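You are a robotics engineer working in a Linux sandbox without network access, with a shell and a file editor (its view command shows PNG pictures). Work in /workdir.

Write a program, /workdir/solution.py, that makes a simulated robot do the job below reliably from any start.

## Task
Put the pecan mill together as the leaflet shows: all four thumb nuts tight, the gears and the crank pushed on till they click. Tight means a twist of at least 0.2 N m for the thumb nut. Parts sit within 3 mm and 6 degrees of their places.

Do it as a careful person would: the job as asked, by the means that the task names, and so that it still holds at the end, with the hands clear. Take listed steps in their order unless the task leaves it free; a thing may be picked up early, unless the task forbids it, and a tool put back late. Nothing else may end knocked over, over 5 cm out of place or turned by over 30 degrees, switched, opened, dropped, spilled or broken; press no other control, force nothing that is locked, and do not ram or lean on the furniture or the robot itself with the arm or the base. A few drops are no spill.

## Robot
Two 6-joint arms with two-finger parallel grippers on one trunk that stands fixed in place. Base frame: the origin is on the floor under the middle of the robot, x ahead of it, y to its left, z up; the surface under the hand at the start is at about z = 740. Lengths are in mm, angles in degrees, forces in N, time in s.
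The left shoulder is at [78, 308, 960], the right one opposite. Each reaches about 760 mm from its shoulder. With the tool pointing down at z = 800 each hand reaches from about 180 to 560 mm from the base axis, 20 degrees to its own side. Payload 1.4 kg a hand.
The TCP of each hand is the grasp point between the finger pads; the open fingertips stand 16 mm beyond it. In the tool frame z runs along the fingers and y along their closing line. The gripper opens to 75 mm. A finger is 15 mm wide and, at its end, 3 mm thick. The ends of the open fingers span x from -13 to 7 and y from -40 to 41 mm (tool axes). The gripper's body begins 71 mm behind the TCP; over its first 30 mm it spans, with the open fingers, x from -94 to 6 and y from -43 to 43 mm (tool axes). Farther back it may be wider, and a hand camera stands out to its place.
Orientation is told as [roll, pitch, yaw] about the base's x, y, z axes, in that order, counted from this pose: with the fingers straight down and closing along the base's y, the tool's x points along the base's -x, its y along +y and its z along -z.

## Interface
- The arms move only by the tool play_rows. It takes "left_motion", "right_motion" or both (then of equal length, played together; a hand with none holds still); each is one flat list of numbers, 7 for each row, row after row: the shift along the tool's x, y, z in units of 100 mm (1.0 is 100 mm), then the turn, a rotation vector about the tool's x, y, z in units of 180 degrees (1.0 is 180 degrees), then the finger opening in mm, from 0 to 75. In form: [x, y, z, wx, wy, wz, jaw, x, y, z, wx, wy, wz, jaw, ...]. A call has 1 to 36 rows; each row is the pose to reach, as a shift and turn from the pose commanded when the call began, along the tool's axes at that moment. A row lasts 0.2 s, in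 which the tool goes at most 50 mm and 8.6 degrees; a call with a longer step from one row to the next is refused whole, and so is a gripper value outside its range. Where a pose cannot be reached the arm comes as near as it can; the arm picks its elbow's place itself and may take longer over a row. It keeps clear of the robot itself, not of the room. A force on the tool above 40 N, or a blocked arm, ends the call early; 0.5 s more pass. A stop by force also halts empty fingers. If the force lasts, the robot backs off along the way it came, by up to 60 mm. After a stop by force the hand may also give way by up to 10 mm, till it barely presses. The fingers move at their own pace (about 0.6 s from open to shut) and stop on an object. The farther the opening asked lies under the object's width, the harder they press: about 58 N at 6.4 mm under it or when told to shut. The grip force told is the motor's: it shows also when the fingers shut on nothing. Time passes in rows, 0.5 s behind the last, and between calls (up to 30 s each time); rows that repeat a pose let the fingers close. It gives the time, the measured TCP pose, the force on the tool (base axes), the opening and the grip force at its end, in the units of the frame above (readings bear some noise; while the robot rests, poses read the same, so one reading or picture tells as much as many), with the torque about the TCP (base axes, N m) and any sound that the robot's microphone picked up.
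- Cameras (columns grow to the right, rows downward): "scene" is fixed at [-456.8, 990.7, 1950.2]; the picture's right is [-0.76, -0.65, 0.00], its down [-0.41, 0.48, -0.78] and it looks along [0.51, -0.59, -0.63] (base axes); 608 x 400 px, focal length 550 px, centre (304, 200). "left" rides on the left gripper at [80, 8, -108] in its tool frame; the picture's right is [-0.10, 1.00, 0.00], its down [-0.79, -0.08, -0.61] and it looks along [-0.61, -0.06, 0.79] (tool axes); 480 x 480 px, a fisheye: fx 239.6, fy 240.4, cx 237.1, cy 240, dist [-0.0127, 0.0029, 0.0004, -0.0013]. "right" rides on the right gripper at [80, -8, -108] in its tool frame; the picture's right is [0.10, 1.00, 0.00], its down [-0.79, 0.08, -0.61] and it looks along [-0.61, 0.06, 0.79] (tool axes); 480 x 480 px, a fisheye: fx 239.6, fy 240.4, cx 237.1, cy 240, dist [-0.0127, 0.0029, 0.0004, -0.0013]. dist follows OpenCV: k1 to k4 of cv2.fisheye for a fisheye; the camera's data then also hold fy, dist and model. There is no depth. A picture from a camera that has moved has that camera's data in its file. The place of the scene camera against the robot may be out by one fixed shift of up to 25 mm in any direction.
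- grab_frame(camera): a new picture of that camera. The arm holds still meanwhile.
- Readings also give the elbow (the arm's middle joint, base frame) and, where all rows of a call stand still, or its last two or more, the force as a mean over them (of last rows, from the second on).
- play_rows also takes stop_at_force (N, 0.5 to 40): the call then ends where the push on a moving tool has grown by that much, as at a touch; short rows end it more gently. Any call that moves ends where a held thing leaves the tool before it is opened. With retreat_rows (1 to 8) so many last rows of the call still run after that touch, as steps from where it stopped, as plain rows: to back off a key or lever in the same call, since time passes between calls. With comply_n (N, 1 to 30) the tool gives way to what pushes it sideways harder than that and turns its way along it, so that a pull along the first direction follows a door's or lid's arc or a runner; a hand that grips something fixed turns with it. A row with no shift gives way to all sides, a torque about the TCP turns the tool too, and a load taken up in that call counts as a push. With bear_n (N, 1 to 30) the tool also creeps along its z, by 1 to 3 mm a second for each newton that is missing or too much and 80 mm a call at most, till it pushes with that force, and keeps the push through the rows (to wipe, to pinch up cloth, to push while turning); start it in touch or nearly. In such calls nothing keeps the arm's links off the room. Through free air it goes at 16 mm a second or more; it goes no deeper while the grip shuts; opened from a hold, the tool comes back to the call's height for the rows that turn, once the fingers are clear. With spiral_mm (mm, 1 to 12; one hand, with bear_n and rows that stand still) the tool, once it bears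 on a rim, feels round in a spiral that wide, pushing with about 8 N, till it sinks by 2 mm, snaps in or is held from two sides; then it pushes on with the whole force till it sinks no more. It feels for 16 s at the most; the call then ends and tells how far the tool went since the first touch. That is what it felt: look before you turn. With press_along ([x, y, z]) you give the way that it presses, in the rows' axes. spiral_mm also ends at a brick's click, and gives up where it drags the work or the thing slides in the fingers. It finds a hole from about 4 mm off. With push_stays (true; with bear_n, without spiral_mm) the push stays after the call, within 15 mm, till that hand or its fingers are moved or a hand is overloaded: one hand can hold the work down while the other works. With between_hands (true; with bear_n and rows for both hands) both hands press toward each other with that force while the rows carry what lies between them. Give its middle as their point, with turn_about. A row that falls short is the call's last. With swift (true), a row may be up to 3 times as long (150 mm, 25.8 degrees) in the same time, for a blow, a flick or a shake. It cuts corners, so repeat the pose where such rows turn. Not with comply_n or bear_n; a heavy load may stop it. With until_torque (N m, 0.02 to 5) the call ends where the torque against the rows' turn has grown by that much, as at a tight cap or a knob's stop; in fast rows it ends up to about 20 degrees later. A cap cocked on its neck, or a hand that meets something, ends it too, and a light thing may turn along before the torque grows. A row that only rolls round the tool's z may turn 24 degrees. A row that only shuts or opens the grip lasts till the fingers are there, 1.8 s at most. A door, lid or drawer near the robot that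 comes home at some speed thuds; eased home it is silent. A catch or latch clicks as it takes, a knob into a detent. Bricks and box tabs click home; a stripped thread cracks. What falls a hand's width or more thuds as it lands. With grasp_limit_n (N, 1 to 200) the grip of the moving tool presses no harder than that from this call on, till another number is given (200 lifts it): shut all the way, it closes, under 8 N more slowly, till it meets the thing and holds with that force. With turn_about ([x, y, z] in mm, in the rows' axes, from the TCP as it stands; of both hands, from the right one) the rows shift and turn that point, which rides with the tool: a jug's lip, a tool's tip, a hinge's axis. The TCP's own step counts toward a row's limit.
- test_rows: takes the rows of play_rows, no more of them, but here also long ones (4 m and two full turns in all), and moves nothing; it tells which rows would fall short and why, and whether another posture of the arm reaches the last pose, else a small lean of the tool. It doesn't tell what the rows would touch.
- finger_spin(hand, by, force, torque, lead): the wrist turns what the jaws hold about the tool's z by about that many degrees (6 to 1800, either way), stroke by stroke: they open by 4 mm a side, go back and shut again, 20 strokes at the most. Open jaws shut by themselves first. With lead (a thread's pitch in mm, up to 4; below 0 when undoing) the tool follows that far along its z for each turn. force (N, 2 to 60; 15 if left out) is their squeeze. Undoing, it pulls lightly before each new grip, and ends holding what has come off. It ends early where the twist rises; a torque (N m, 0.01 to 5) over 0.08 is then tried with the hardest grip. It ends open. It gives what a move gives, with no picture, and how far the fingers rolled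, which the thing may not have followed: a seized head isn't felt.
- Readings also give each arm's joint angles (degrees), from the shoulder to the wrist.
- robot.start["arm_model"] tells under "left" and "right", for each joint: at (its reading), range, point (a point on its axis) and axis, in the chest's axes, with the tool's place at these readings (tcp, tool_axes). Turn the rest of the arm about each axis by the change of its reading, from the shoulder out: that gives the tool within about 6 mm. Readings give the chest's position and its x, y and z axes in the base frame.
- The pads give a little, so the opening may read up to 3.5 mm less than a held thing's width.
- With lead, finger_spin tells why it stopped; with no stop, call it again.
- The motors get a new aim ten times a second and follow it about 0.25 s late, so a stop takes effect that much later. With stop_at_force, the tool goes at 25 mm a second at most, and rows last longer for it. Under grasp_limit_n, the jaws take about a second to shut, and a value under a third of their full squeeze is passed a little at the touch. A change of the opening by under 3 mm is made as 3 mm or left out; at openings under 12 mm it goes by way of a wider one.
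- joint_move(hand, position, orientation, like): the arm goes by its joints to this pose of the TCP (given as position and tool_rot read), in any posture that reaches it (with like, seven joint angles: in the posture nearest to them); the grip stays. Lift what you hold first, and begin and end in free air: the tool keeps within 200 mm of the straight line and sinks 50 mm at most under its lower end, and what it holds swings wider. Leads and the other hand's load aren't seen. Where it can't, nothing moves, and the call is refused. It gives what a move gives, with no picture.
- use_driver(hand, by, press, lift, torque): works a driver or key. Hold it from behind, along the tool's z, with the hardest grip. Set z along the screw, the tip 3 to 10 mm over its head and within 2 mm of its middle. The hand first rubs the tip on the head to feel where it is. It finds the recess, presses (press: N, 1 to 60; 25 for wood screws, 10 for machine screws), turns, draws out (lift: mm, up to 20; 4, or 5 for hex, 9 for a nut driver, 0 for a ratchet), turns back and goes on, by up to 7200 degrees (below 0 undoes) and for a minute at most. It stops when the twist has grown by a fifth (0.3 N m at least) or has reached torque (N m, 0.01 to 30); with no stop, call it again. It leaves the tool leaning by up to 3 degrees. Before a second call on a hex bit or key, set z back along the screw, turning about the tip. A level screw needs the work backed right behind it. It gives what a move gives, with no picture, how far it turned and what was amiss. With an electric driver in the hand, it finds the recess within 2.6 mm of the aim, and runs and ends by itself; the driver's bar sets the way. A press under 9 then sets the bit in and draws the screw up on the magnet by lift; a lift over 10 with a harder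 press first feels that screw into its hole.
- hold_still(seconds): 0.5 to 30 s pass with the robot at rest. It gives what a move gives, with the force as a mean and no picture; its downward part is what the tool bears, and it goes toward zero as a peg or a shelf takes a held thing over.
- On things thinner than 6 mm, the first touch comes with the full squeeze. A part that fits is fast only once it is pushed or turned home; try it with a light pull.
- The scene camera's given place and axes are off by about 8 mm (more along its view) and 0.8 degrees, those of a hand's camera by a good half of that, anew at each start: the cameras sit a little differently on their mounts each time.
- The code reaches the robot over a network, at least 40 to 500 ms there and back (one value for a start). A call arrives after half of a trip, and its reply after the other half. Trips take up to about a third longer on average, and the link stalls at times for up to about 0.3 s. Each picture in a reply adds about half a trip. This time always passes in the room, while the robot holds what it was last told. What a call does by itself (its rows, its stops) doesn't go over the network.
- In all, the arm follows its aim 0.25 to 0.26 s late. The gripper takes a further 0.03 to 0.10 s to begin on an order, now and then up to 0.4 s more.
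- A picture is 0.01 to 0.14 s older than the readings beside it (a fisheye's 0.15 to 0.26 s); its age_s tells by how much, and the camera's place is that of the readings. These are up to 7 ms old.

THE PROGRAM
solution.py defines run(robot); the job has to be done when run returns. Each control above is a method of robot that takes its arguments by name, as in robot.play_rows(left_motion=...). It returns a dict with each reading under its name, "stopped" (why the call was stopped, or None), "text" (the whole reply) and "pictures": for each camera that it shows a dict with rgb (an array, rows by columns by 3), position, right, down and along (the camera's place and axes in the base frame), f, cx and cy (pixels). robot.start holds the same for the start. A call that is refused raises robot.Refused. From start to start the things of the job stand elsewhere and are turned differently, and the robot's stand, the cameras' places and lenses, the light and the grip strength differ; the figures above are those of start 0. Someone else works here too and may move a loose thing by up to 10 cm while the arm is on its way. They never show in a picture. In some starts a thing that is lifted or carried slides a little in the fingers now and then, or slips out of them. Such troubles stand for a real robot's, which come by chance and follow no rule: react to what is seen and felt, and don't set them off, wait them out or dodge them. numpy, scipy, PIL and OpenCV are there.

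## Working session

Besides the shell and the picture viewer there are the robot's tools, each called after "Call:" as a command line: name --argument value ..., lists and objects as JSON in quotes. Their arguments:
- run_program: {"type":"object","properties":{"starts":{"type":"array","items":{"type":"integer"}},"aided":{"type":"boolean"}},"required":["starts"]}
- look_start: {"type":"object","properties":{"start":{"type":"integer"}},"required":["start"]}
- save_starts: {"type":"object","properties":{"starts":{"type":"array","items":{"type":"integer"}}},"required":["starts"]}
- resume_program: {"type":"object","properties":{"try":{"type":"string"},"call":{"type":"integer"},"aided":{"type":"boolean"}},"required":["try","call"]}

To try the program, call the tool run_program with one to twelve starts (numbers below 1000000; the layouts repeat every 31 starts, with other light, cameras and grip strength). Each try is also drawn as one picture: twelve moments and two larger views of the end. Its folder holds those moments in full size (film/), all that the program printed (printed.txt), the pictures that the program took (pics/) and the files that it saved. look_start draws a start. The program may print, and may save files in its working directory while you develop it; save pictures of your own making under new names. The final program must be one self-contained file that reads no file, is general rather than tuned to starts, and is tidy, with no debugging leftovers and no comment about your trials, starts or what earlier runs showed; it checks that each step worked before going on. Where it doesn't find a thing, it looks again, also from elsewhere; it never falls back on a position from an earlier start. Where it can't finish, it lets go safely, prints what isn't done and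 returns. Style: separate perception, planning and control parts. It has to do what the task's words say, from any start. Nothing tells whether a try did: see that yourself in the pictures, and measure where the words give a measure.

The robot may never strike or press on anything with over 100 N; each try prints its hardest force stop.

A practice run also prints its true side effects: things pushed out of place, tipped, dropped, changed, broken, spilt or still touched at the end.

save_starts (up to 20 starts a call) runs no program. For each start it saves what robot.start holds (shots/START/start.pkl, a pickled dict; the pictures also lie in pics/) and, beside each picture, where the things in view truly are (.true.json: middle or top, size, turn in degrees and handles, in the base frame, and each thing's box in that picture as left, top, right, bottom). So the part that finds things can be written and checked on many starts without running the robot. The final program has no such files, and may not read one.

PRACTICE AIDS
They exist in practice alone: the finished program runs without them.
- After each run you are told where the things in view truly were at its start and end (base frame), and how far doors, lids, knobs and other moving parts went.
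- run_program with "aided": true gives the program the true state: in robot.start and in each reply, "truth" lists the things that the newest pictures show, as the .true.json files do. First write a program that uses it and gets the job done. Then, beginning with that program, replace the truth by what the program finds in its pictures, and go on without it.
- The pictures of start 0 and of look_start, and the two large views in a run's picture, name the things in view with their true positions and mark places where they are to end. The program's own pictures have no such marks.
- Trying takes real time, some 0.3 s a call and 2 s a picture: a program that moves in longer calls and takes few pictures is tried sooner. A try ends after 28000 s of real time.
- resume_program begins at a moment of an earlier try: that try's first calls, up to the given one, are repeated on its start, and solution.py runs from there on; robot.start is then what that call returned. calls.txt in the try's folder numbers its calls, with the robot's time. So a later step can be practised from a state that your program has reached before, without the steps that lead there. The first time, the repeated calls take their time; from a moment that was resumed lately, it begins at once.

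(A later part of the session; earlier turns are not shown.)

```bash
cd /workdir; cat src/52_transfer* src/54_millplan*
```

```text
# ---------------------------------------------------------------- planning: taking parts to their seats

Pick = namedtuple("Pick", "cost arm grip part place jaw")  # place: the part's, turned as the grip wants it
Put = namedtuple("Put", "cost hold place taker")  # taker: the other hand's pick, or None if the part is laid down
NO_PUT = Put(np.inf, None, None, None)
PICK_SLACK, SEAT_SLACK = 14, 5  # by how much the fingers open beyond a part's width


def grip_strains(arm, grips, places, ways, slack, obstacles, wanted=True, least=1.0):
    """For each grip on a part and each place of the part, the strain of the way that goes with them."""
    strains = np.full((len(grips), len(places)), np.inf)
    tools, widths, _ = map(np.array, zip(*grips))
    for width in set(widths):
        some = np.flatnonzero((widths == width) & wanted)
        poses = (places @ tools[some, None]).reshape(-1, 4, 4)
        found = np.full(len(poses), np.inf)
        reached = np.flatnonzero(leeway(arm.joints(poses)) > 0) if len(some) else []
        if len(reached):
            found[reached] = strain(arm, ways(poses[reached]), min(OPEN, width + slack), obstacles, least)
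        strains[some] = found.reshape(len(some), len(places))
    return strains


def bench_strains(arm, grips, places, obstacles, wanted=True, least=1.0, slack=PICK_SLACK):
    def ways(tools):
        return np.concatenate([backed(tools, (0, 15, 35, 55)), shifted(tools, [40 * Z])], axis=1)

    return grip_strains(arm, grips, places, ways, slack, obstacles, wanted, least)


def seat_strains(arm, grips, seat, mill, obstacles, wanted=True, least=1.0):
    steps = np.vstack([np.outer((0, 0.15, 0.3, 0.65), seat.lead * seat.out), seat.hover]) @ mill[:3, :3].T

    def ways(tools):
        return np.concatenate([shifted(tools, steps), backed(tools, (20, 50))], axis=1)

    return grip_strains(arm, grips, mill @ seat.stops, ways, SEAT_SLACK, obstacles, wanted, least)


def grip_costs(kind):
    return np.array([grip.cost for grip in kind.grips])


def seat_costs(arms, seat, mill, obstacles):
    """For each arm and each grip, what it takes to bring a part into its seat."""
    return np.array([seat_strains(arm, seat.kind.grips, seat, mill, obstacles, seat.serving).min(axis=1)
                     for arm in arms]) + grip_costs(seat.kind)


def picks(arms, part, obstacles, onward=None):
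    """The ways to pick a part up, the best first, given what each arm's grips cost from there on."""
    kind, found = part.kind, []
    places = part.place @ kind.turns
    for arm, costs in zip(arms, [grip_costs(kind)] * len(arms) if onward is None else onward):
        strains = bench_strains(arm, kind.grips, places, obstacles, np.isfinite(costs)) + costs[:, None]
        found += [Pick(row.min(), arm, grip, part, places[row.argmin()], min(OPEN, grip.width + PICK_SLACK))
                  for grip, row in zip(kind.grips, strains) if row.min() < np.inf]
    return sorted(found, key=lambda pick: pick.cost)


def skewed_picks(arms, part, obstacles):
    """Picks for a part that no hand can meet squarely: the fingers come askew and turn it as they shut."""
    kind, found = part.kind, []
    around = obstacles + [(kind.shape, part.place)]
    for angle in range(12, kind.skew_limit + 1, 12):
        skews = np.array([shift(z=8) @ spin(axis, angle) @ shift(z=-8) for axis in circle(1, 0, 12)[:-1, [0, 2, 1]]])
        for grip in kind.grips:
            places = (part.place @ kind.turns[:, None] @ grip.tool @ skews @ inv(grip.tool)).reshape(-1, 4, 4)
            for arm in arms:
                row = bench_strains(arm, [grip], places, around, slack=PICK_SLACK + 0.6 * angle)[0] + grip.cost + angle / 8
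                if row.min() < np.inf:
                    found.append(Pick(row.min(), arm, grip, part, places[row.argmin()], min(OPEN, grip.width + PICK_SLACK + 0.6 * angle)))
        if len(found) > 3:
            break
    return sorted(found, key=lambda pick: pick.cost)


def any_picks(arms, part, obstacles):
    return some_of(picks(arms, part, obstacles) or skewed_picks(arms, part, obstacles))


def some_of(holds, count=24):
    """The best holds and an even choice of the others."""
    return holds[:count // 3] + holds[count // 3::len(holds) // (count - count // 3) + 1]


def resting_places(kind, room, near):
    """Free places for a part to lie in, spot by spot, from a point outward."""
    rests = [rest for rest in kind.rests if apply(rest.place, kind.shape.corners)[:, 2].min() < 10]
    turned = np.array([spin(Z, yaw) @ rest.place for rest in rests for yaw in np.arange(0, max(rest.period, 1), 20)])
    outlines = carried(turned, kind.balls[::3])[..., :2]
    spots, rooms = CELLS[::3, ::3].reshape(-1, 2), room[::3, ::3].ravel()
    order = np.argsort(np.linalg.norm(spots - near, axis=1) - 2 * np.minimum(rooms, kind.shape.radius + 35))
    spots = spots[order[rooms[order] > 20]]
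    while len(spots):
        spot, free = spots[0], room[cell_of(outlines + spots[0])].min(axis=1) > 16
        spots = spots[np.linalg.norm(spots - spot, axis=1) > 45 * free.any()]
        if free.any():
            yield shift(*spot, TABLE) @ turned[free]


def plan_rest(arms, kind, holds, onward, room, near, obstacles, detour=np.inf, least=1.0):
    """The best of some holds and a place to lay the part down in, from where it can be taken on.

    If it cannot, that costs a detour.
    """
    best = NO_PUT
    for count, places in enumerate(resting_places(kind, room, near)):
        alike = (places[:, None] @ kind.turns).reshape(-1, 4, 4)
        there = np.full((len(holds), len(alike)), np.inf)
        for arm in arms:
            own = [k for k, hold in enumerate(holds) if hold.arm is arm]
            if own:
                there[own] = bench_strains(arm, [holds[k].grip for k in own], alike, obstacles, least=least)
        there += np.array([hold.cost for hold in holds])[:, None]
        reached = np.isfinite(there).any(axis=0).reshape(len(places), -1).any(axis=1).repeat(len(kind.turns))
        if reached.any():
            on = np.min([(bench_strains(arm, kind.grips, alike[reached], obstacles, np.isfinite(costs)) + costs[:, None]).min(axis=0)
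                         for arm, costs in zip(arms, onward)], axis=0).reshape(-1, len(kind.turns)).min(axis=1)
            costs = there[:, reached] + np.minimum(on, detour).repeat(len(kind.turns))
            k, place = np.unravel_index(costs.argmin(), costs.shape)
            if costs[k, place] < best.cost:
                best = Put(costs[k, place], holds[k], alike[reached][place], None)
        if best.cost < 4 + count or count > 24:
            break
    return best


def offering_poses(arm):
    """Poses of a hand that holds a part out to the other one, above the mill."""
    tools = np.array([pose((x, y * arm.side, 1070), turn(Z, -yaw * arm.side) @ turn(Y, pitch) @ turn(Z, roll))
                      for x in (360, 440) for y in (-40, 40) for yaw in (0, 30, 60, 90)
                      for pitch in (70, 95, 120, 145) for roll in range(0, 360, 20)])
    return tools[leeway(arm.joints(tools)) > 8]


def plan_meeting(arms, kind, hold, onward, obstacles):
    """A place in the air where the other hand can take a held part with a grip that takes it on."""
    giver, taker = arms if hold.arm is arms[0] else arms[::-1]
    costs = onward[arms.index(taker)]
    ways = [(costs[k], kind.grips[k], turn_) for k in some_of([k for k in np.argsort(costs) if costs[k] < np.inf])
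            for turn_ in kind.turns[::len(kind.turns) // 12 or 1]]
    giving = np.vstack(carried(backed(hold.grip.tool[None], (0, 25, 50))[0], hand_balls(min(OPEN, hold.grip.width + 8))))
    offers, options = offering_poses(giver), []
    for cost, grip, turn_ in ways:
        jaw = min(OPEN, grip.width + PICK_SLACK)
        room = clearance(carried(backed((turn_ @ grip.tool)[None], (0, 25, 55))[0], hand_balls(jaw)), [(Balls(giving), np.eye(4))],
                         floor=-np.inf).min()
        if room > 5:
            places = offers @ inv(hold.grip.tool) @ turn_
            free = leeway(taker.joints(backed(places @ grip.tool, (0, 55)))).min(axis=1)
            options += [(cost + 12 / room + 20 / free[k], offers[k], grip, places[k], jaw) for k in np.argsort(-free)[:4] if free[k] > 6]
    for cost, offer, grip, place, jaw in sorted(options, key=lambda option: option[0])[:40]:
        body = Balls(np.vstack([carried(offer, hand_balls(OPEN))[-30:], arm_balls(giver.side, giver.joints(offer))]))
        strains = (strain(giver, backed(offer[None], (0, 50)), OPEN, obstacles, 10)
                   + strain(taker, backed((place @ grip.tool)[None], (0, 25, 55)), jaw, obstacles + [(body, np.eye(4))], 10))
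        if strains[0] < np.inf:
            place_ = offer @ inv(hold.grip.tool)
            return Put(hold.cost + cost + strains[0], hold, place_, Pick(cost, taker, grip, Part(kind, place_), place, jaw))
    return NO_PUT


def plan_relay(arms, kind, hold, onward, obstacles):
    """A first hand-over after which a second one gives the part back with a grip that takes it on."""
    other = arms[hold.arm is arms[0]]
    between = np.full(np.shape(onward), np.inf)
    for k in some_of(list(np.argsort(grip_costs(kind))), 9):
        between[arms.index(other), k] = plan_meeting(arms, kind, hold._replace(arm=other, grip=kind.grips[k]), onward, obstacles).cost
    return plan_meeting(arms, kind, hold, between, obstacles)


def plan_regrasp(arms, bench, holds, onward, obstacles, least=1.0):
    """How to come from one of some holds to a grip that takes a part on: by way of the bench, or from hand to hand."""
    part = holds[0].part
    kind, near = part.kind, (part.place[:2, 3] + (380, 0)) / 2
    lane = kind is not BOX and BOX_SEAT not in bench.seated and footprint((LANE, bench.mill))
    room, best = bench.room([part], lane), NO_PUT
    if kind not in ROLLERS:
        best = plan_rest(arms, kind, holds, onward, room, near, obstacles, least=least)
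    for plan, count, enough in ((plan_meeting, 9, 9), (plan_relay, 3, 99)):
        for hold in some_of(holds, count):
            if best.cost > enough:
                best = min(best, plan(arms, kind, hold, onward, obstacles), key=lambda put: put.cost)
    return best if best.hold else plan_rest(arms, kind, holds, onward, room, near, obstacles, 50, least)


def plan_fetch(arms, bench, seat):
    """The pick that starts a part on its way to a seat, straight if that can be; None if there is none."""
    parts = [part for part in bench.loose if part.kind is seat.kind]
    onward = seat_costs(arms, seat, bench.mill, bench.obstacles(*parts))
    for clutter in (bench.clutter, []) if onward.min() < np.inf else ():
        straight = [pick for part in parts for pick in picks(arms, part, bench.obstacles(part) + clutter, onward)[:1]]
        if straight:
            return min(straight, key=lambda pick: pick.cost)
        for part in parts:
            holds = any_picks(arms, part, bench.obstacles(part) + clutter)
            put = plan_regrasp(arms, bench, holds, onward, bench.obstacles(part) + clutter) if holds else NO_PUT
            if put.hold:
                return put.hold
    return None


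def find_blocker(arms, bench, seat):
    """A loose part without which the next one could be picked up and seated."""
    parts = [part for part in bench.loose if part.kind is seat.kind]
    spots = [part.place for part in parts] + [bench.mill @ shift(*seat.out * seat.lead) @ seat.place]
    for other in sorted(bench.loose, key=lambda other: min(gap(other.place, spot)[0] for spot in spots))[:len(parts) + 5]:
        if (seat_costs(arms, seat, bench.mill, bench.obstacles(other, *parts)).min() < np.inf
                and any(any_picks(arms, part, bench.obstacles(other, part)) for part in parts if part is not other)):
            return other
    return None


def best_stop(hold, seat, bench):
    """The place in its seat, in the mill's axes, that a part is brought to the most easily as it is held; or None."""
    if not seat.serves(hold.meant) or gap(hold.meant.tool, hold.grip.tool)[1] > 15 and seat in PRESS_SEATS:
        return None
    strains = seat_strains(hold.arm, [hold.grip], seat, bench.mill, bench.obstacles(), least=-1.0)[0]
    hanging = 1 - seat.stops[:, 2, 1] if seat.kind is CRANK else 0
    return seat.stops[np.argmin(strains + hanging)] if strains.min() < np.inf else None


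Sweep = namedtuple("Sweep", "rating arm tools entry")  # the hand comes down from above one of the poses
SWEEP_STEP, SWEEP_JAW, SWEEP_HOVER = 7.5, 34, 30


def plan_sweep(arms, seat, mill, obstacles):
    """The hand and its poses, in the mill's axes, for the best clockwise stroke on a nut that has come down."""
    best = Sweep(-np.inf, None, None, 0)
    turns = np.array([spin(Z, -angle) for angle in np.arange(0, 450, SWEEP_STEP)])
    for grip in [g for g in pinches((0, 0, 11), Y, 26, ((0, 0, 8.5),)) if g.tool[2, 2] < -0.7]:
        tools = seat.place @ turns @ grip.tool
        for arm in arms:
            strains, entries = [strain(arm, shifted(mill @ tools, np.outer(heights, Z)), SWEEP_JAW, obstacles, least)
                                for heights, least in (((0, 8), 2.0), ((18, SWEEP_HOVER), 0.0))]
            smooth, run = abs(np.diff(arm.joints(mill @ tools), axis=0, prepend=0)).max(axis=1) < 4 * SWEEP_STEP, 0
            for k in range(len(tools)):
                run = (run * smooth[k] + 1) * np.isfinite(strains[k])
                length = min(run, 12)
                first = k + 1 - (run + length) // 2
                chosen = slice(first, first + length)
                if length > 3 and entries[chosen].min() < np.inf:
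                    rating = np.log(length - 2) - 0.9 * np.arccos(-grip.tool[2, 2]) - 0.1 * strains[chosen].mean()
                    if rating > best.rating:
                        best = Sweep(rating, arm, tools[chosen], entries[chosen].argmin())
    return best
# ---------------------------------------------------------------- planning: where the mill should stand

Shove = namedtuple("Shove", "way in_the_way kept_free")
BASE = Shape([box((-100, 100), (-76, 64), (0, FLOOR))])
LANE = Shape([box((-45, 45), (-190, -76), (0, FLOOR))])  # where the catch box is brought in
HARD_SEATS = [*WHITE_SEATS, *ROLLER_SEATS, *PRESS_SEATS, BOX_SEAT, BOX_START, *BLUE_SEATS, *NUT_SEATS]


def first_seat(kind):
    return BOX_START if kind is BOX else next(seat for seat in LEAFLET if seat.kind is kind)


def before(seat, mill):
    """The robot and the mill, as it is when a seat's turn comes."""
    earlier = LEAFLET[:LEAFLET.index(seat)] if seat in LEAFLET else []
    return [(ROBOT, np.eye(4)), (FRAME, mill)] + [(other.kind.shape, mill @ other.place) for other in earlier]


def within_reach(arms, mill, limit):
    return (all(seat_costs(arms, seat, mill, before(seat, mill))[:, seat.kind.handy | (seat.kind is CRANK)].min()
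                - grip_costs(seat.kind)[seat.serving].min() < limit for seat in HARD_SEATS)
            and all(plan_sweep(arms, seat, mill, before(seat, mill)).arm for seat in NUT_SEATS))


def stranded(arms, bench, mill):
    """The loose parts that the mill, standing at a place, will keep the hands from when their turn comes."""
    return [part for part in bench.loose if gap(part.place, mill)[0] < 300
            and not any_picks(arms, part, before(first_seat(part.kind), mill) + bench.cradles)]


def plan_aside(arms, bench, holds, mill, kept_free, least=1.0):
    """Where to lay a part that must not stay where it is, with the mill to stand at a place."""
    part = holds[0].part
    seat = first_seat(part.kind)
    onward, room = seat_costs(arms, seat, mill, before(seat, mill)), bench.room([part], kept_free)
    for clutter in (bench.clutter, []):
        obstacles = bench.obstacles(part) + before(seat, mill)[1:] + clutter
        put = plan_rest(arms, part.kind, holds, onward, room, (part.place[:2, 3] + (380, 0)) / 2, obstacles, 6, least)
        if put.hold:
            return put
    return NO_PUT


def stretch(mills):
    """By how much the mill stands too far from the shoulders, or its front too near the chest, at a rough count."""
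    seats = np.array([(mills @ seat.place)[:, :2, 3] for seat in WHITE_SEATS + ROLLER_SEATS])
    far = np.min([np.linalg.norm(seats - arm_base(side)[:2], axis=-1) for side in SIGNS], axis=0).max(axis=0)
    spans = np.array([[(mills @ seat.place)[:, :2, 3] - arm_base(side)[:2] for seat in NUT_SEATS] for side in SIGNS])
    behind = np.sum(unit(spans) * mills[:, :2, 0], axis=-1) * np.sign(STUDS)[:, :1]
    nuts = (np.linalg.norm(spans, axis=-1) - np.interp(behind, (-0.5, 0, 0.5), (600, 545, 475))).min(axis=0).max(axis=0)
    front = (mills @ shift(y=-300))[:, 0, 3]
    return np.max([far - 525, nuts, 150 - front, 0.3 * (front - 640), 350 - mills[:, 0, 3]], axis=0)


def flat_ways(start, goal):
    """Ways over the bench between two places: shifting and turning at once, or one after the other."""
    step, angle = goal[:3, 3] - start[:3, 3], wrap(yaw_of(goal) - yaw_of(start))
    shares = np.linspace(0, 1, int(np.linalg.norm(step) / 20 + abs(angle) / 10) + 2)
    late, early = np.clip(2 * shares - 1, 0, 1), np.clip(2 * shares, 0, 1)
    for shifts, turns in ((shares, shares), (early, late), (late, early)):
        way = np.tile(start, (len(shares), 1, 1))
        way[:, :3, 3] += shifts[:, None] * step
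        way[:, :3, :3] = Rotation.from_rotvec(np.radians(angle * turns)[:, None] * Z).as_matrix() @ start[:3, :3]
        yield way


def flat_distance(shape, places, points):
    """For each place of an oblong shape, the distance of points on the bench from it."""
    local = (points - places[:, None, :2, 3]) @ places[:, :2, :2]
    return np.maximum(shape.corners[:, :2].min(0) - local, local - shape.corners[:, :2].max(0)).max(axis=-1)


def shoves(bench, goals, covered):
    """For each goal of the mill that nothing fixed bars, the cheapest way there with the parts that lie in it."""
    barred = np.any([footprint(cradle) for cradle in bench.cradles] + [covered], axis=0)
    brink = distance_transform_edt(~bench.top) > 24 / CELL
    rims = [cells & ~cv2.erode(np.uint8(cells), np.ones((3, 3))).astype(bool) for cells in (barred, brink)]
    groups = [CELLS[rim][::2] for rim in rims] + [apply(part.place, part.kind.balls[::8, :3])[:, :2] for part in bench.loose]
    points, owner = np.vstack(groups), np.repeat(np.arange(len(groups)), [len(group) for group in groups])
    near = np.linalg.norm(points - bench.mill[:2, 3], axis=1) < 480
    points, owner = points[near], owner[near]
    needed = np.minimum(12, flat_distance(BASE, bench.mill[None], points)[0] - 2)
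    in_lane = ~np.isin(owner, [1] + [2 + k for k, part in enumerate(bench.loose) if part.kind is BOX])
    for index, goal in enumerate(goals):
        lane = set(owner[in_lane & (flat_distance(LANE, goal[None], points)[0] < np.where(owner, 6, -6))])
        options = []
        for way in flat_ways(bench.mill, goal) if 0 not in lane else ():
            hit = lane | set(owner[flat_distance(BASE, way, points).min(axis=0) < needed])
            if not hit & ({0, 1} | {2 + k for k, part in enumerate(bench.loose) if part in bench.fixed}):
                options.append((index, way, [bench.loose[k - 2] for k in hit]))
        if options:
            yield min(options, key=lambda option: len(option[2]))


def shove_along(way, in_the_way):
    swept = [footprint((BASE, a), (BASE, b)) for a, b in zip(way, way[1:])] + [footprint((LANE, way[-1]))]
    return Shove(way, in_the_way, np.any(swept, axis=0))


def plan_shove(arms, bench, goal=None):
    """A way for the mill to where the hands reach all its seats, to an earlier goal if it can be; it may also stay."""
    if goal is not None:
        far, wide = gap(bench.mill, goal)
        there = far < 14 and wide < 6 and within_reach(arms, bench.mill, 3.5)
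        for covered in (bench.covered, bench.covered & False):
            for _, way, in_the_way in shoves(bench, np.array([bench.mill, goal][not there:]), covered):
                return shove_along(way, in_the_way)
    goals = np.array([bench.mill] + [flat_pose(x, y, yaw, TABLE) for x in range(360, 580, 20) for y in range(-200, 220, 25)
                                     for yaw in range(-225, 50, 15)])
    far, wide = gap(bench.mill, goals)
    costs = (far + wide > 0) + far / 150 + wide / 60 + np.maximum(stretch(goals) + 20, 0) / 20
    order = np.argsort(np.where(stretch(goals) < 0, costs, np.inf))[:1100]
    for covered, limit in ((bench.covered, 2.4), (bench.covered, 5), (bench.covered & False, 5)):
        options = sorted(shoves(bench, goals[order], covered), key=lambda option: costs[order[option[0]]] + 0.8 * len(option[2]))
        for _, way, in_the_way in options[:20]:
            if within_reach(arms, way[-1], limit) and (limit > 3 or not any(p.kind in ROLLERS for p in stranded(arms, bench, way[-1]))):
                return shove_along(way, in_the_way)
    return None


def plan_drag(arms, way, obstacles):
    """The arm and the grip that take the mill the farthest along a way, and how many of its places that covers."""
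    best = np.inf, None, None, 0
    tools = np.array([grip.tool for grip in MILL.grips])
    for arm in arms:
        costs = strain(arm, backed(way[0] @ tools, (0, 20, 50)), 30, obstacles + [(FRAME, way[0])]) + grip_costs(MILL)
        for count in range(2, len(way) + 1):
            step = np.concatenate([(way[count - 2] @ tools)[:, None], backed(way[count - 1] @ tools, (0, 45))], axis=1)
            costs = np.maximum(costs, strain(arm, step, 30, obstacles, 4.0) + grip_costs(MILL))
            rating = costs.min() - 10 * count / len(way)
            if rating < best[0]:
                best = rating, arm, MILL.grips[costs.argmin()], count
    return best[1:]
```

```bash
cd /workdir; cat src/60_control* src/62_shop*
```

```text
# ---------------------------------------------------------------- control: one arm

STIFFNESS = np.array([80.0, 80.0, 80.0, 10.0, 10.0, 10.0])  # N m a radian
FRICTION = np.array([0.22, 0.7, 0.42, 0.45, 0.45, 0.45])  # degrees by which each joint trails its aim


class Trouble(Exception):
    """A step has not worked out."""


class Stopped(Trouble):
    """The robot has ended a move early."""


class NoWay(Trouble):
    """A hand cannot get to a pose."""


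class MillAstray(Trouble):
    """The mill does not show where it should."""


class PartAstray(Trouble):
    def __init__(self, part):
        super().__init__(f"the {part.kind.name} is not where it was")
        self.part = part


class Link:
    """The robot, with its newest readings and the sounds that it has heard."""

    def __init__(self, robot):
        self.robot, self.reply, self.heard = robot, robot.start, ""

    def play(self, **arguments):
        self.reply = self.robot.play_rows(**arguments)
        self.heard += "".join(line for line in self.reply["text"].splitlines() if "heard" in line)
        count_call(self.reply)  #D
        return self.reply["stopped"] or ("out of reach" in self.reply["text"] and "out of reach")

    def picture(self, camera):
        count_call(None)  #D
        return self.robot.grab_frame(camera=camera)["pictures"][camera]


class Hand:
    """One arm and its gripper. Poses are true ones; `aim` is what the soft joints were last told."""

    def __init__(self, link, name):
        self.link, self.name, self.side, self.jaw, self.hold = link, name, SIDES[name], OPEN, None
        self.aim, self.goal, self.trim = self.joints, self.joints, np.zeros(6)
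        self.arm = Arm(self.side, inv(self.read_pose) @ camera_pose(link.reply["pictures"][name]))

    def read(self, what):
        return np.array(self.link.reply[f"{self.name}_{what}"], float)

    @property
    def read_pose(self):
        rotation = Rotation.from_euler("xyz", self.read("tool_rot"), degrees=True).as_matrix()
        return pose(self.read("position"), rotation * (-1, 1, -1))

    @property
    def joints(self):
        told = np.delete(self.read("joint angles"), 2)
        return told + np.clip(np.nan_to_num(solve(self.side, self.read_pose) - told), -0.05, 0.05)

    @property
    def tool(self):
        return self.arm.tool(self.joints)

    @property
    def width(self):
        return float(self.read("grip_width"))

    def twist(self, axis):
        """The torque that the hand bears about the z axis of a pose."""
        lever = (self.tool - axis)[:3, 3] / 1000
        return (self.read("wrist_torque") + np.cross(lever, self.read("force"))) @ axis[:3, 2]

    def rows(self, aims, jaws):
        here = inv(chain(self.side, self.aim)[1])
        steps = pose_step(here @ chain(self.side, np.array(aims))[1])
        return np.c_[steps / (100, 100, 100, 180, 180, 180), jaws].ravel().tolist()

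    def fine_steps(self, aims, last, millimetres=48.0, degrees=8.4):
        """For each aim the steps through joint space, each short enough for a row, that lead to it."""
        steps = []
        for aim in aims:
            for count in range(1, 200):
                way = last + np.linspace(0, 1, count + 1)[:, None] * (aim - last)
                tools = chain(self.side, way)[1]
                far, wide = gap(tools[:-1], tools[1:])
                if far.max() < millimetres and wide.max() < degrees:
                    break
            steps.append(way[1:])
            last = aim
        return steps

    def play(self, aims, jaw=None):
        """Runs through joint aims, with one opening for all or for each."""
        steps = self.fine_steps(np.clip(aims, LIMITS[:, 0], LIMITS[:, 1]), self.aim)
        jaws = np.broadcast_to(np.clip(self.jaw if jaw is None else jaw, 0, OPEN), len(steps))
        aims, jaws = np.vstack(steps), np.repeat(jaws, [len(s) for s in steps])
        for k in range(0, len(aims), 36):
            rows = slice(k, k + 36)
            stop = self.link.play(**{f"{self.name}_motion": self.rows(aims[rows], jaws[rows])})
            self.aim, self.jaw = aims[rows][-1], float(jaws[rows][-1])
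            if stop:
                log("  STOP", self.name, "at", self.joints, "rows", aims[rows][0], aims[rows][-1], [l for l in self.link.reply["text"].splitlines() if "reach" in l or "stop" in l][:2])  #D
                self.aim = self.goal = self.joints
                raise Stopped(f"the {self.name} arm stopped: {stop}")

    def straining(self, joints, force, torque=(0, 0, 0)):
        """The aim at which the arm bears its load at a joint position, and exerts a force and a torque."""
        if np.isnan(joints).any():
            raise Trouble(f"the {self.name} arm is too short")
        weight, centre = self.hold.load if self.hold else (0.0, np.zeros(3))
        lever = chain(self.side, joints)[1][:3, :3] @ centre / 1000
        wrench = np.r_[force + weight * Z, torque + np.cross(lever, weight * Z)]
        return joints + self.trim + np.degrees(jacobian(self.side, joints).T @ wrench / STIFFNESS)

    def follow(self, way, force=(0, 0, 0), jaw=None):
        """Runs through joint positions, aiming beyond each by the joints' friction."""
        aims, at, lead = [], self.joints, np.zeros(6)
        for joints in way:
            moving = abs(joints - at) > 0.08
            at, lead = np.where(moving, joints, at), np.where(moving, np.sign(joints - at) * FRICTION, lead)
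            aims.append(self.straining(joints, force) + lead)
        self.goal = np.array(way[-1])
        self.play(aims, jaw)

    def travel(self, waypoints, jaw=None):
        """Goes through joint waypoints, slowing down at the end."""
        self.trim = np.zeros(6)
        way = list(np.vstack(self.fine_steps(waypoints, self.goal, 35, 6.5)))
        last = way[-2] if len(way) > 1 else self.goal
        self.follow(way[:-1] + [last + (way[-1] - last) * s for s in (0.55, 0.8, 0.93, 1.0)], jaw=jaw)

    def glide(self, *tools, pace=4.0, **options):
        """Moves the tool straight through poses, so many mm a row."""
        way = []
        for start, end in zip([self.arm.tool(self.goal), *tools], tools):
            far, wide = gap(start, end)
            way += [blend(start, end, s) for s in np.linspace(0, 1, int(max(far, 2 * wide) / pace) + 2)[1:]]
        self.follow(self.arm.joints(np.array(way + way[-1:])), **options)

    def arrive(self, tool, way_in, within=0.8):
        """Comes to a pose along a short way, again and again, trimming the aim by what it misses."""
        across = np.eye(3) - 0.75 * np.outer(unit(way_in), unit(way_in))
        for _ in range(4):
            self.glide(shift(*-way_in) @ tool, tool, pace=3)
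            if np.linalg.norm(across @ (self.tool - tool)[:3, 3]) < within:
                break
            self.trim = np.clip(self.trim + 0.8 * (self.goal - self.joints), -1, 1)

    def lean(self, tool, force, torque=(0, 0, 0)):
        """Builds up a push at a pose."""
        goal = self.arm.joints(tool)
        last, aim, self.goal = self.aim, self.straining(goal, force, torque), goal
        self.play([last + (aim - last) * min(1, k / 4) for k in range(1, 7)])

    def relax(self):
        """Stops pushing, where the hand is."""
        self.trim = np.zeros(6)
        self.lean(self.tool, np.zeros(3))

    def grip(self, jaw):
        self.play([self.aim] * 2, jaw)

    def withdraw(self, distance=50.0):
        """Draws back along the fingers, as far as the arm allows."""
        tools = backed(self.arm.tool(self.goal)[None], np.linspace(0, distance, 11))[0]
        self.glide(tools[max(np.cumprod(leeway(self.arm.joints(tools)) > 0).sum() - 1, 0)], pace=6)

    def look(self):
        return View(self.link.picture(self.name), self.arm, self.width)


class Hold:
    """A part in a hand: the grip as it was meant, as it was taken, and as the newest picture shows it."""

    def __init__(self, arm, part, grip, miss):
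        self.arm, self.part, self.kind, self.meant = arm, part, part.kind, grip
        self.taken = grip.tool @ step_pose(miss * (1, 0, 1, 0, 1, 0))  # shutting fingers centre a part and square it
        self.grip, self.cost, self.match = grip._replace(tool=self.taken), 0.0, 0.75

    @property
    def load(self):
        return self.kind.weight, apply(inv(self.grip.tool), self.kind.shape.centre)
# ---------------------------------------------------------------- control: getting about and looking round

UNKNOWN = [(ROBOT, np.eye(4)), (Shape([box((-500, 1500), (-900, 900), (700, OVERHEAD - 30))]), np.eye(4))]
SLIM = 4.0  # the opening at which the fingers hide the least


class Shop:
    """Both hands, and what they know of the bench."""

    def __init__(self, robot):
        self.link = Link(robot)
        self.hands = [Hand(self.link, name) for name in SIDES]
        self.arms = [hand.arm for hand in self.hands]
        self.calibration, self.bench, self.chance = Calibration(self.arms), None, np.random.default_rng(0)

    def hand(self, arm):
        return self.hands[self.arms.index(arm)]

    def other(self, hand):
        return self.hands[hand is self.hands[0]]

    def lacking(self):
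        return self.bench.lacking(*[hand.hold for hand in self.hands if hand.hold])

    @staticmethod
    def balls(hand, jaw=0.0):
        """Balls round a hand and what it holds, in tool axes."""
        held = [carried(inv(hand.hold.grip.tool), hand.hold.kind.balls)] if hand.hold else []
        return np.vstack([hand_balls(round(max(jaw, hand.width))), *held])

    def body(self, hand):
        """A hand with its arm as an obstacle to the other."""
        return Balls(np.vstack([carried(hand.tool, self.balls(hand)), arm_balls(hand.side, hand.joints)])), np.eye(4)

    def go(self, hand, goal, jaw=None):
        """Takes a hand round all that is known to a pose or to joint angles."""
        goal = hand.arm.joints(goal) if goal.ndim == 2 else goal
        obstacles = (self.bench.obstacles() if self.bench else UNKNOWN) + [self.body(self.other(hand))]
        for clutter in (self.bench.clutter if self.bench else [], []) if leeway(goal) > -1 else ():
            way = route(hand.arm, hand.goal, goal, self.balls(hand, jaw or 0), obstacles + clutter, self.chance)
            if way:
                return hand.travel(way, jaw)
        raise NoWay(f"the {hand.name} hand finds no way")

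    def park(self, hand):
        if abs(hand.goal - PARK).max() > 5:
            self.go(hand, PARK)

    def call(self, arm):
        """The hand of an arm, with the other one out of its way."""
        hand = self.hand(arm)
        self.park(self.other(hand))
        return hand

    def gaze(self, hand, spot, count):
        """Up to so many pictures of a spot, from unlike sides."""
        choices = lookouts(hand.arm, spot, (250, 300, 360), TABLE + 120 if self.bench else OVERHEAD)
        if self.bench and len(choices):
            tools = hand.arm.tool(choices)
            clear = np.isfinite(strain(hand.arm, tools[:, None], OPEN, self.bench.obstacles() + self.bench.clutter, 4.0))
            clear &= clearance(carried(tools, hand_balls(OPEN)), self.bench.obstacles() + self.bench.clutter) > 25
            for shape, place in self.bench.things():
                target = apply(inv(place), [spot])
                if shape.depth(target)[0] > 5 and shape.radius > 50 and gap(place, self.bench.mill)[0] > (spot[2] > TABLE + 80) * 300 - 1:
                    clear[clear] = [not shape.hides(target, eye, 4.0)[0] for eye in (inv(place) @ tools[clear] @ hand.arm.mount)[:, :3, 3]]
            choices = choices[clear]
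        views = []
        for joints in spread_out(choices, SURVEY, min(count, len(choices))):
            with suppress(Stopped, NoWay):
                self.go(self.call(hand.arm), joints, SLIM)
                views.append(hand.look())
        return views

    def gaze_near(self, spot, count):
        """Pictures of a spot by the free hand that is nearer to it, and by the other if these are too few."""
        views = []
        for hand in sorted(self.hands, key=lambda hand: -hand.side * spot[1]):
            if not hand.hold and len(views) < count:
                views += self.gaze(hand, spot, count - len(views))
        return views

    def overview(self):
        views = []
        for hand in self.hands:
            if not hand.hold:
                for joints in SURVEY:
                    self.go(self.call(hand.arm), joints, SLIM)
                    views.append(hand.look())
        return views

    def fit_mounts(self, start):
        """Finds how the cameras sit on the hands."""
        views = []
        for hand in self.hands:
            own = [View(start["pictures"][hand.name], hand.arm, hand.width)]
            hand.travel([PARK], OPEN)
            own.append(hand.look())
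            hand.arm.mount = inv(max((fit_mount(view) for view in own), key=lambda fit: fit.score).place)
            views += own
        return views

    def locate_mill(self, views):
        """Finds the frame from closer pictures of where some pictures show red. These are added to them."""
        for count in (4, 7):
            spot = spot_mill(views)[0]
            close = [view for hand in self.hands if not hand.hold for view in self.gaze(hand, spot + 90 * Z, count)]
            views += close
            mill = find_mill(close, spot, self.calibration) if close else None
            if mill:
                return mill
        raise Trouble("the mill's frame is not to be found")

    def survey(self):
        """Finds the frame, the parts and the free room on the bench."""
        views = self.fit_mounts(self.link.robot.start) + self.overview()
        mill = self.locate_mill(views)
        finds, doubtful = take_stock(views, KIT, Bench(mill.place), self.calibration)
        places = settle(finds, self.calibration)
        self.bench = Bench(mill.place)
        for find, place in zip(finds, places):
            self.bench.add(find.kind, place)
        log("stock", self.bench.mill[:2, 3], round(yaw_of(self.bench.mill)), "lacking", [k.name for k in self.lacking()], [a.errors for a in self.arms])  #D
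        self.chart(views)
        if self.lacking():
            self.search(doubtful, views)
            self.chart(views)

    def chart(self, views):
        self.bench.chart(bare_share(views, self.bench.things() + [(CHEST, np.eye(4))]) > 0.5)

    def search(self, spots, views=None):
        """Looks for the lacking parts: at some spots, and then wherever the pictures show the least."""
        views, around = ([], spots[0] if spots else None) if views is None else (views, None)
        for attempt in range(4):
            if attempt == 2 and around is not None or not (spots or views):
                views, around = views + self.overview(), None
            if attempt or around is None:
                spots = spots[:2] + list(least_seen(views, self.bench, 2, around))
            for spot in spots:
                views += self.gaze_near(np.r_[spot[:2], TABLE + 10], 3)
            finds, spots = take_stock(views, self.lacking(), self.bench, self.calibration, around)
            for find in finds:
                self.bench.add(find.kind, find.place)
            log("search", attempt, len(views), [(f.kind.name, f.place[:3, 3].round(), round(f.score, 2)) for f in finds], "doubtful", np.round(spots))  #D
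            if not self.lacking():
                return

    def look_at_mill(self, hand, view, sideways=3.0, yaw=1.0):
        """The mill's place as a hand sees it from where it is, which is what counts for that hand's next moves."""
        held = [(hand.hold.kind.shape, hand.tool @ inv(hand.hold.grip.tool))] if hand.hold else []
        mill, match = sight_mill(view, self.bench, self.calibration, held, sideways, yaw)
        log("  mill", hand.name, round(match, 2), pose_step(inv(self.bench.mill) @ mill))  #D
        if match < 0.4:
            raise MillAstray("the mill is not where it was")
        far, wide = gap(upright(mill), self.bench.mill)
        if far > 6 or wide > 2.5:
            self.bench.mill = upright(mill)
        return mill
```

```bash
cd /workdir; cat src/64_handling* src/70_job*; cat dev/w.py
```

```text
# ---------------------------------------------------------------- control: picking up, laying down, handing over

def has_hold(hand, width):
    return max(0.6, width - 5.5) < hand.width < width + 3.5


def check_hold(hand, view):
    """Measures how a part sits in the fingers. True if it has slid in them."""
    hold = hand.hold
    if not has_hold(hand, hold.grip.width):
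        raise Trouble(f"the {hold.kind.name} is no longer in the {hand.name} hand")
    tool, match, slid = sight_held(view, hold.kind, hold.taken, hold.match)
    log("  held", round(match, 2), "SLID" * slid, pose_step(inv(hold.taken) @ tool), "w", hand.width)  #D
    if slid or match < 0.5: note(view, f"held {match:.2f}", (hold.kind.shape, inv(tool @ hand.arm.mount), [view.hand]))  #D
    hold.grip, hold.match = hold.grip._replace(tool=tool), match
    if slid:
        hold.taken = tool
    return slid


def close_in(shop, pick, doubt, approach=None, seat=None):
    """Brings the open fingers round a part, looking twice on the way, and shuts them."""
    hand, part, planned = shop.hand(pick.arm), pick.part, pick.part.place
    relative = inv(planned) @ pick.place @ pick.grip.tool
    approach = -55 * (planned @ relative)[:3, 2] if approach is None else approach
    shop.go(hand, shift(*approach) @ planned @ relative, pick.jaw)
    for share, pace in ((0.25, 8), (0, 3)):
        view = hand.look()
        seen, match = sight_part(view, part.kind, part.place, shop.bench.things(part, seat), doubt + shop.calibration.doubt(view, part.place))
        log("  see", part.kind.name, round(match, 2), pose_step(inv(part.place) @ seen))  #D
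        if match < (0.85 if share else 0.7):
            raise PartAstray(part)
        part.place = seen
        if part in shop.bench.loose and gap(planned, seen)[0] > 12:
            raise Trouble(f"the {part.kind.name} lies a little elsewhere")
        hand.glide(shift(*share * approach) @ seen @ relative, pace=pace)
    miss = pose_step(inv(part.place @ relative) @ hand.tool)
    hand.grip(0)
    log("  shut", miss, "w", hand.width)  #D
    if not has_hold(hand, pick.grip.width):
        hand.grip(pick.jaw)
        hand.glide(shift(*approach) @ hand.tool)
        raise PartAstray(part)
    hand.hold = Hold(hand.arm, part, pick.grip, miss)
    return hand


def take(shop, pick):
    """Picks a part up from the bench."""
    log("take", pick.part.kind.name, pick.part.place[:3, 3].round(), pick.arm.side, "cost", round(pick.cost, 1), "jaw", pick.jaw, "z", (pick.place @ pick.grip.tool)[:3, 2])  #D
    shop.call(pick.arm)
    hand = close_in(shop, pick, bench_doubt(pick.part.place, 6, pick.part.kind.lift, 4))
    shop.bench.loose.remove(pick.part)
    hand.glide(shift(z=40) @ hand.arm.tool(hand.goal), pace=6)
    check_hold(hand, hand.look())
    return hand


def let_go(hand, slack=SEAT_SLACK + 2):
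    """Opens the fingers where they are, without a jerk."""
    width, hand.hold = hand.hold.grip.width, None
    hand.relax()
    hand.grip(min(OPEN, width + slack))


def lay_down(shop, hand, place):
    log("lay", hand.hold.kind.name, place[:3, 3].round())  #D
    hold = hand.hold
    shop.go(hand, shift(z=40) @ place @ hold.grip.tool)
    if check_hold(hand, hand.look()):
        raise Trouble(f"the {hold.kind.name} has slid in the fingers")
    hand.glide(shift(z=4) @ place @ hold.grip.tool)
    hand.glide(shift(z=-1) @ place @ hold.grip.tool, pace=1.5, force=-1.2 * Z)
    log("  down", pose_step(inv(place) @ hand.tool @ inv(hold.grip.tool)))  #D
    let_go(hand, PICK_SLACK)
    hold.part.place = place
    shop.bench.loose.append(hold.part)
    hand.withdraw(55)


def hand_over(shop, giver, put):
    log("hand over", giver.hold.kind.name, "to grip", put.taker.grip.width)  #D
    shop.go(giver, put.place @ giver.hold.grip.tool)
    if check_hold(giver, giver.look()):
        raise Trouble(f"the {giver.hold.kind.name} has slid in the fingers")
    part = giver.hold.part
    part.place = giver.tool @ inv(giver.hold.grip.tool)
    pick = put.taker._replace(part=part, place=part.place @ inv(put.place) @ put.taker.place)
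    taker = close_in(shop, pick, spread(3, 3, 3, 2, 2, 2))
    taker.relax()
    let_go(giver, 8)
    giver.withdraw()
    shop.park(giver)
    check_hold(taker, taker.look())


def holder(shop):
    return next((hand for hand in shop.hands if hand.hold), None)


def set_aside(shop, hand, mill, kept_free):
    """Lays a held part down where it is out of the way."""
    put = plan_aside(shop.arms, shop.bench, [hand.hold], mill, kept_free, -1.0)
    if not put.hold:
        raise Trouble(f"there is no room for the {hand.hold.kind.name}")
    lay_down(shop, hand, put.place)


def move_aside(shop, part, mill, kept_free):
    """Moves a loose part out of the way, if a hand can. The mill is to stand at a place."""
    for clutter in (shop.bench.clutter, []):
        holds = any_picks(shop.arms, part, shop.bench.obstacles(part) + clutter)
        put = plan_aside(shop.arms, shop.bench, holds, mill, kept_free) if holds else NO_PUT
        if put.hold:
            set_aside(shop, take(shop, put.hold), mill, kept_free)
            return True
    return False


def regrasp(shop, hand, seat):
    bench = shop.bench
    onward = seat_costs(shop.arms, seat, bench.mill, bench.obstacles())
    for clutter in (bench.clutter, []):
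        put = plan_regrasp(shop.arms, bench, [hand.hold], onward, bench.obstacles() + clutter, -1.0)
        if put.hold:
            return hand_over(shop, hand, put) if put.taker else lay_down(shop, hand, put.place)
    raise Trouble(f"the {seat.kind.name} cannot be taken anew")


def fetch(shop, seat):
    """Gets a part into a hand with a grip that can seat it. Gives the hand, and the part's place in the mill's axes."""
    bench = shop.bench
    for _ in range(10):
        hand = holder(shop)
        if hand and hand.hold.kind is not seat.kind:
            set_aside(shop, hand, bench.mill, footprint((LANE, bench.mill)))
        elif hand:
            stop = best_stop(hand.hold, seat, bench)
            if stop is not None:
                return hand, stop
            regrasp(shop, hand, seat)
        elif not any(part.kind is seat.kind for part in bench.loose):
            shop.search([])
            if seat.kind in shop.lacking():
                raise Trouble(f"the {seat.kind.name} is not to be found")
        elif pick := plan_fetch(shop.arms, bench, seat):
            take(shop, pick)
        else:
            blocker = find_blocker(shop.arms, bench, seat)
            near = [(Shape([barrel(110, (0, 1))]), upright(part.place)) for part in bench.loose if part.kind is seat.kind]
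            kept_free = np.any([footprint(thing) for thing in near + [(LANE, bench.mill)]], axis=0)
            if not (blocker and move_aside(shop, blocker, bench.mill, kept_free)):
                raise Trouble(f"no hand can bring the {seat.kind.name} to its place")
    raise Trouble(f"no good grip on the {seat.kind.name} is to be had")
# ---------------------------------------------------------------- the job

def recover(shop, trouble):
    """Brings the hands and what is known of the bench in order again after a step has gone wrong."""
    spots = []
    if isinstance(trouble, PartAstray):
        shop.bench.loose = [part for part in shop.bench.loose if part is not trouble.part]
        spots.append(trouble.part.place[:3, 3])
    for hand in shop.hands:
        if hand.hold and not has_hold(hand, hand.hold.grip.width):
            spots.append(hand.tool[:3, 3])
            hand.hold = None
        if not hand.hold and abs(hand.goal - PARK).max() > 5:
            if hand.jaw == 0:
                hand.grip(hand.width + 12)
            hand.withdraw(30)
    if isinstance(trouble, MillAstray):
        shop.bench.mill = shop.locate_mill(shop.gaze_near(shop.bench.mill[:3, 3] + 90 * Z, 3)).place
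    if spots and shop.lacking():
        shop.search(spots)


def attempt(shop, step, *arguments):
    """Does a step, and tries again when it goes wrong."""
    trouble = None
    for _ in range(6):
        try:
            if trouble and shop.bench:
                recover(shop, trouble)
            return step(shop, *arguments)
        except Trouble as new:
            trouble = new
            print(f"Trying again: {trouble}.")
            log("TROUBLE", trouble, trace=True)  #D
    raise trouble


def steps():
    """The job's steps in the leaflet's order, each with what it is called."""
    yield "finding the parts", Shop.survey
    yield "standing the frame within reach", stand_mill
    for seat in LEAFLET:
        yield f"putting the {seat.kind.name} in", put_in, BOX_START if seat is BOX_SEAT else seat
        if seat is BOX_SEAT:
            yield "sliding the catch box home", slide_box_home
        if seat in NUT_SEATS:
            yield "tightening the thumb nut", screw_down, seat


def clear_away(shop):
    """Lays down what is still held, and takes the hands out of the way."""
    if holder(shop):
        set_aside(shop, holder(shop), shop.bench.mill, False)
    for hand in shop.hands:
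        shop.park(hand)


def run(robot):
    shop, left = Shop(robot), list(steps())
    shop, left = dev_begin(robot, shop, left)  #D
    try:
        while left:
            dev_step(shop, left)  #D
            attempt(shop, *left[0][1:])
            left.pop(0)
    except Trouble as trouble:
        print(f"Giving up: {trouble}. Not done: {'; '.join(step[0] for step in left)}.")
    try:
        attempt(shop, clear_away)
    except Trouble as trouble:
        print(f"The hands are not clear: {trouble}.")
    if not left:
        print("The mill is put together.")
    dev_end(shop)  #D
# dev wrapper
import pickle,time,traceback,glob,io,sys
np.set_printoptions(precision=1,suppress=True,linewidth=250)
class DEV: calls=0; t=0; pics=0; shop=None; truth={}; resume=None; skip=(); aided=False; last=None
class DevStop(BaseException): pass
def count_call(reply):
    DEV.calls+=1
    if reply: DEV.t=reply['time']; DEV.t0=getattr(DEV,'t0',DEV.t)
    if reply and DEV.t-DEV.t0>getattr(DEV,'limit',2700): raise DevStop('time')
def _f(x):
    if isinstance(x,(list,tuple)): return '['+' '.join(_f(y) for y in x)+']'
    if isinstance(x,np.ndarray): return '['+' '.join(f'{v:.1f}' for v in x.ravel())+']'
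    return str(x)
def log(*a,trace=False):
    s=f'{DEV.t:5.0f} '+' '.join(_f(x) for x in a)
    if trace: s+=' @'+'>'.join(f.name for f in traceback.extract_tb(sys.exc_info()[2])[1:])
    open('log.txt','a').write(s+'\n')
    if a[0]=='TROUBLE':
        DEV.troubles=getattr(DEV,'troubles',0)+1
        if DEV.troubles>getattr(DEV,'patience',9): raise DevStop('troubles')
def note(v,tag,*items):
    im=cv2.resize(np.clip(v.rgb[:,:,::-1]*1.15,0,255).astype(np.uint8),None,fx=2,fy=2,interpolation=cv2.INTER_CUBIC)
    for k,it in enumerate(items):
        p,t=visible_edges(v,it[0],it[1],it[2] if len(it)>2 else ())
        for u,w in (v.project(apply(it[1],p))+.5)*2-.5: cv2.circle(im,(int(u*8),int(w*8)),5,[(0,255,0),(255,255,0),(255,0,255)][k%3],-1,cv2.LINE_AA,3)
    cv2.putText(im,f'{DEV.t:.0f} {tag}',(5,25),0,.8,(255,255,255),2); cv2.imwrite(f'n{DEV.t:04.0f}_{DEV.pics:03d}.jpg',im,[1,80]); DEV.pics+=1
def _truth(shop,names):
    if not DEV.aided: return []
    DEV.calls+=1; t=shop.link.robot.grab_frame(camera='scene')['truth']; t=t['things'] if isinstance(t,dict) else t
    return [x for x in t if any(n in x['name'] for n in names)]
def true_mill_now(shop): return [(t['centre'],t['yaw'],t['tilt']) for t in _truth(shop,['mill frame'])]
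def true_seat(shop,seat,stop):
    T=_truth(shop,['mill frame',seat.kind.name]); f=[t for t in T if 'frame' in t['name']]
    if not f: return ''
    W=flat_pose(*f[0]['centre'][:2],f[0]['yaw'],740)@shift(0,4,0); want=apply(stop,seat.kind.shape.centre)
    c=[(apply(inv(W),t['centre']),round(wrap(t['yaw']-f[0]['yaw'])),t['tilt'],t['foot_top_z']) for t in T if t is not f[0]]
    return ['TRUE',min(c,key=lambda c:np.linalg.norm(c[0]-want))] if c else ''
def true_nut(shop,seat): return true_seat(shop,seat,seat.place)
def _named():
    G=globals(); N={n:v for n,v in G.items() if isinstance(v,(Kind,Seat,Shape))}
    for k,s in enumerate(LEAFLET): N[f'L{k}']=s
    for n,v in list(N.items()):
        if isinstance(v,Kind): N[n+'.shape']=v.shape
    N.update({n:v for n,v in G.items() if isinstance(v,type)and v.__module__==Kind.__module__}); return N
def _save(shop,k):
    ids={id(v):n for n,v in _named().items()}; ids[id(shop.link.robot)]='robot'
    class P(pickle.Pickler):
        def persistent_id(s,o): return ids.get(id(o))
    r=shop.link.reply; shop.link.reply={k:v for k,v in r.items() if k not in('pictures','truth')}
    import zlib; b=io.BytesIO(); P(b).dump((shop,DEV.calls)); open(f'state{k:02d}.z','wb').write(zlib.compress(b.getvalue(),1)); shop.link.reply=r
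def _load(robot,fn):
    import zlib; N=_named(); N['robot']=robot
    class U(pickle.Unpickler):
        def persistent_load(s,n): return N[n]
    return U(io.BytesIO(zlib.decompress(open(fn,'rb').read()))).load()
def dev_begin(robot,shop,left):
    DEV.aided='truth' in robot.start; DEV.n=len(left)
    if DEV.resume:
        run_,k=DEV.resume; shop,DEV.calls=_load(robot,glob.glob(f'/workdir/runs/{run_}*/state{k:02d}.z')[0]); left=left[k:]
    return shop,left
def dev_step(shop,left):
    while left[0][1].__name__ in DEV.skip and len(left)>1: left.pop(0)
    k=DEV.n-len(left); log('STEP',k,left[0][0],'calls',DEV.calls,'cpu',round(time.process_time()))
    if k: _save(shop,k)
    if k==getattr(DEV,'until',99): dev_end(shop); raise Trouble('dev stop')
def dev_end(shop):
    import resource; log('END cpu',round(time.process_time()),'MB',resource.getrusage(0).ru_maxrss//1024)
_print=print
def print(*a):
    if not str(a[0]).startswith('Trying'): _print(str(a[0])[:(160 if not str(a[0]).startswith(' ') else 700)])
_Shop=Shop; _run=run
def run(robot):
    global Shop
    if DEV.resume:
        i=Shop.__init__; Shop.__init__=lambda s,r:None
    try: _run(robot)
    except DevStop as e: log('DEVSTOP',e); print('DEVSTOP',e); dev_end(None)
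    except Exception: log('CRASH',traceback.format_exc()); print(traceback.format_exc()[-600:])
```

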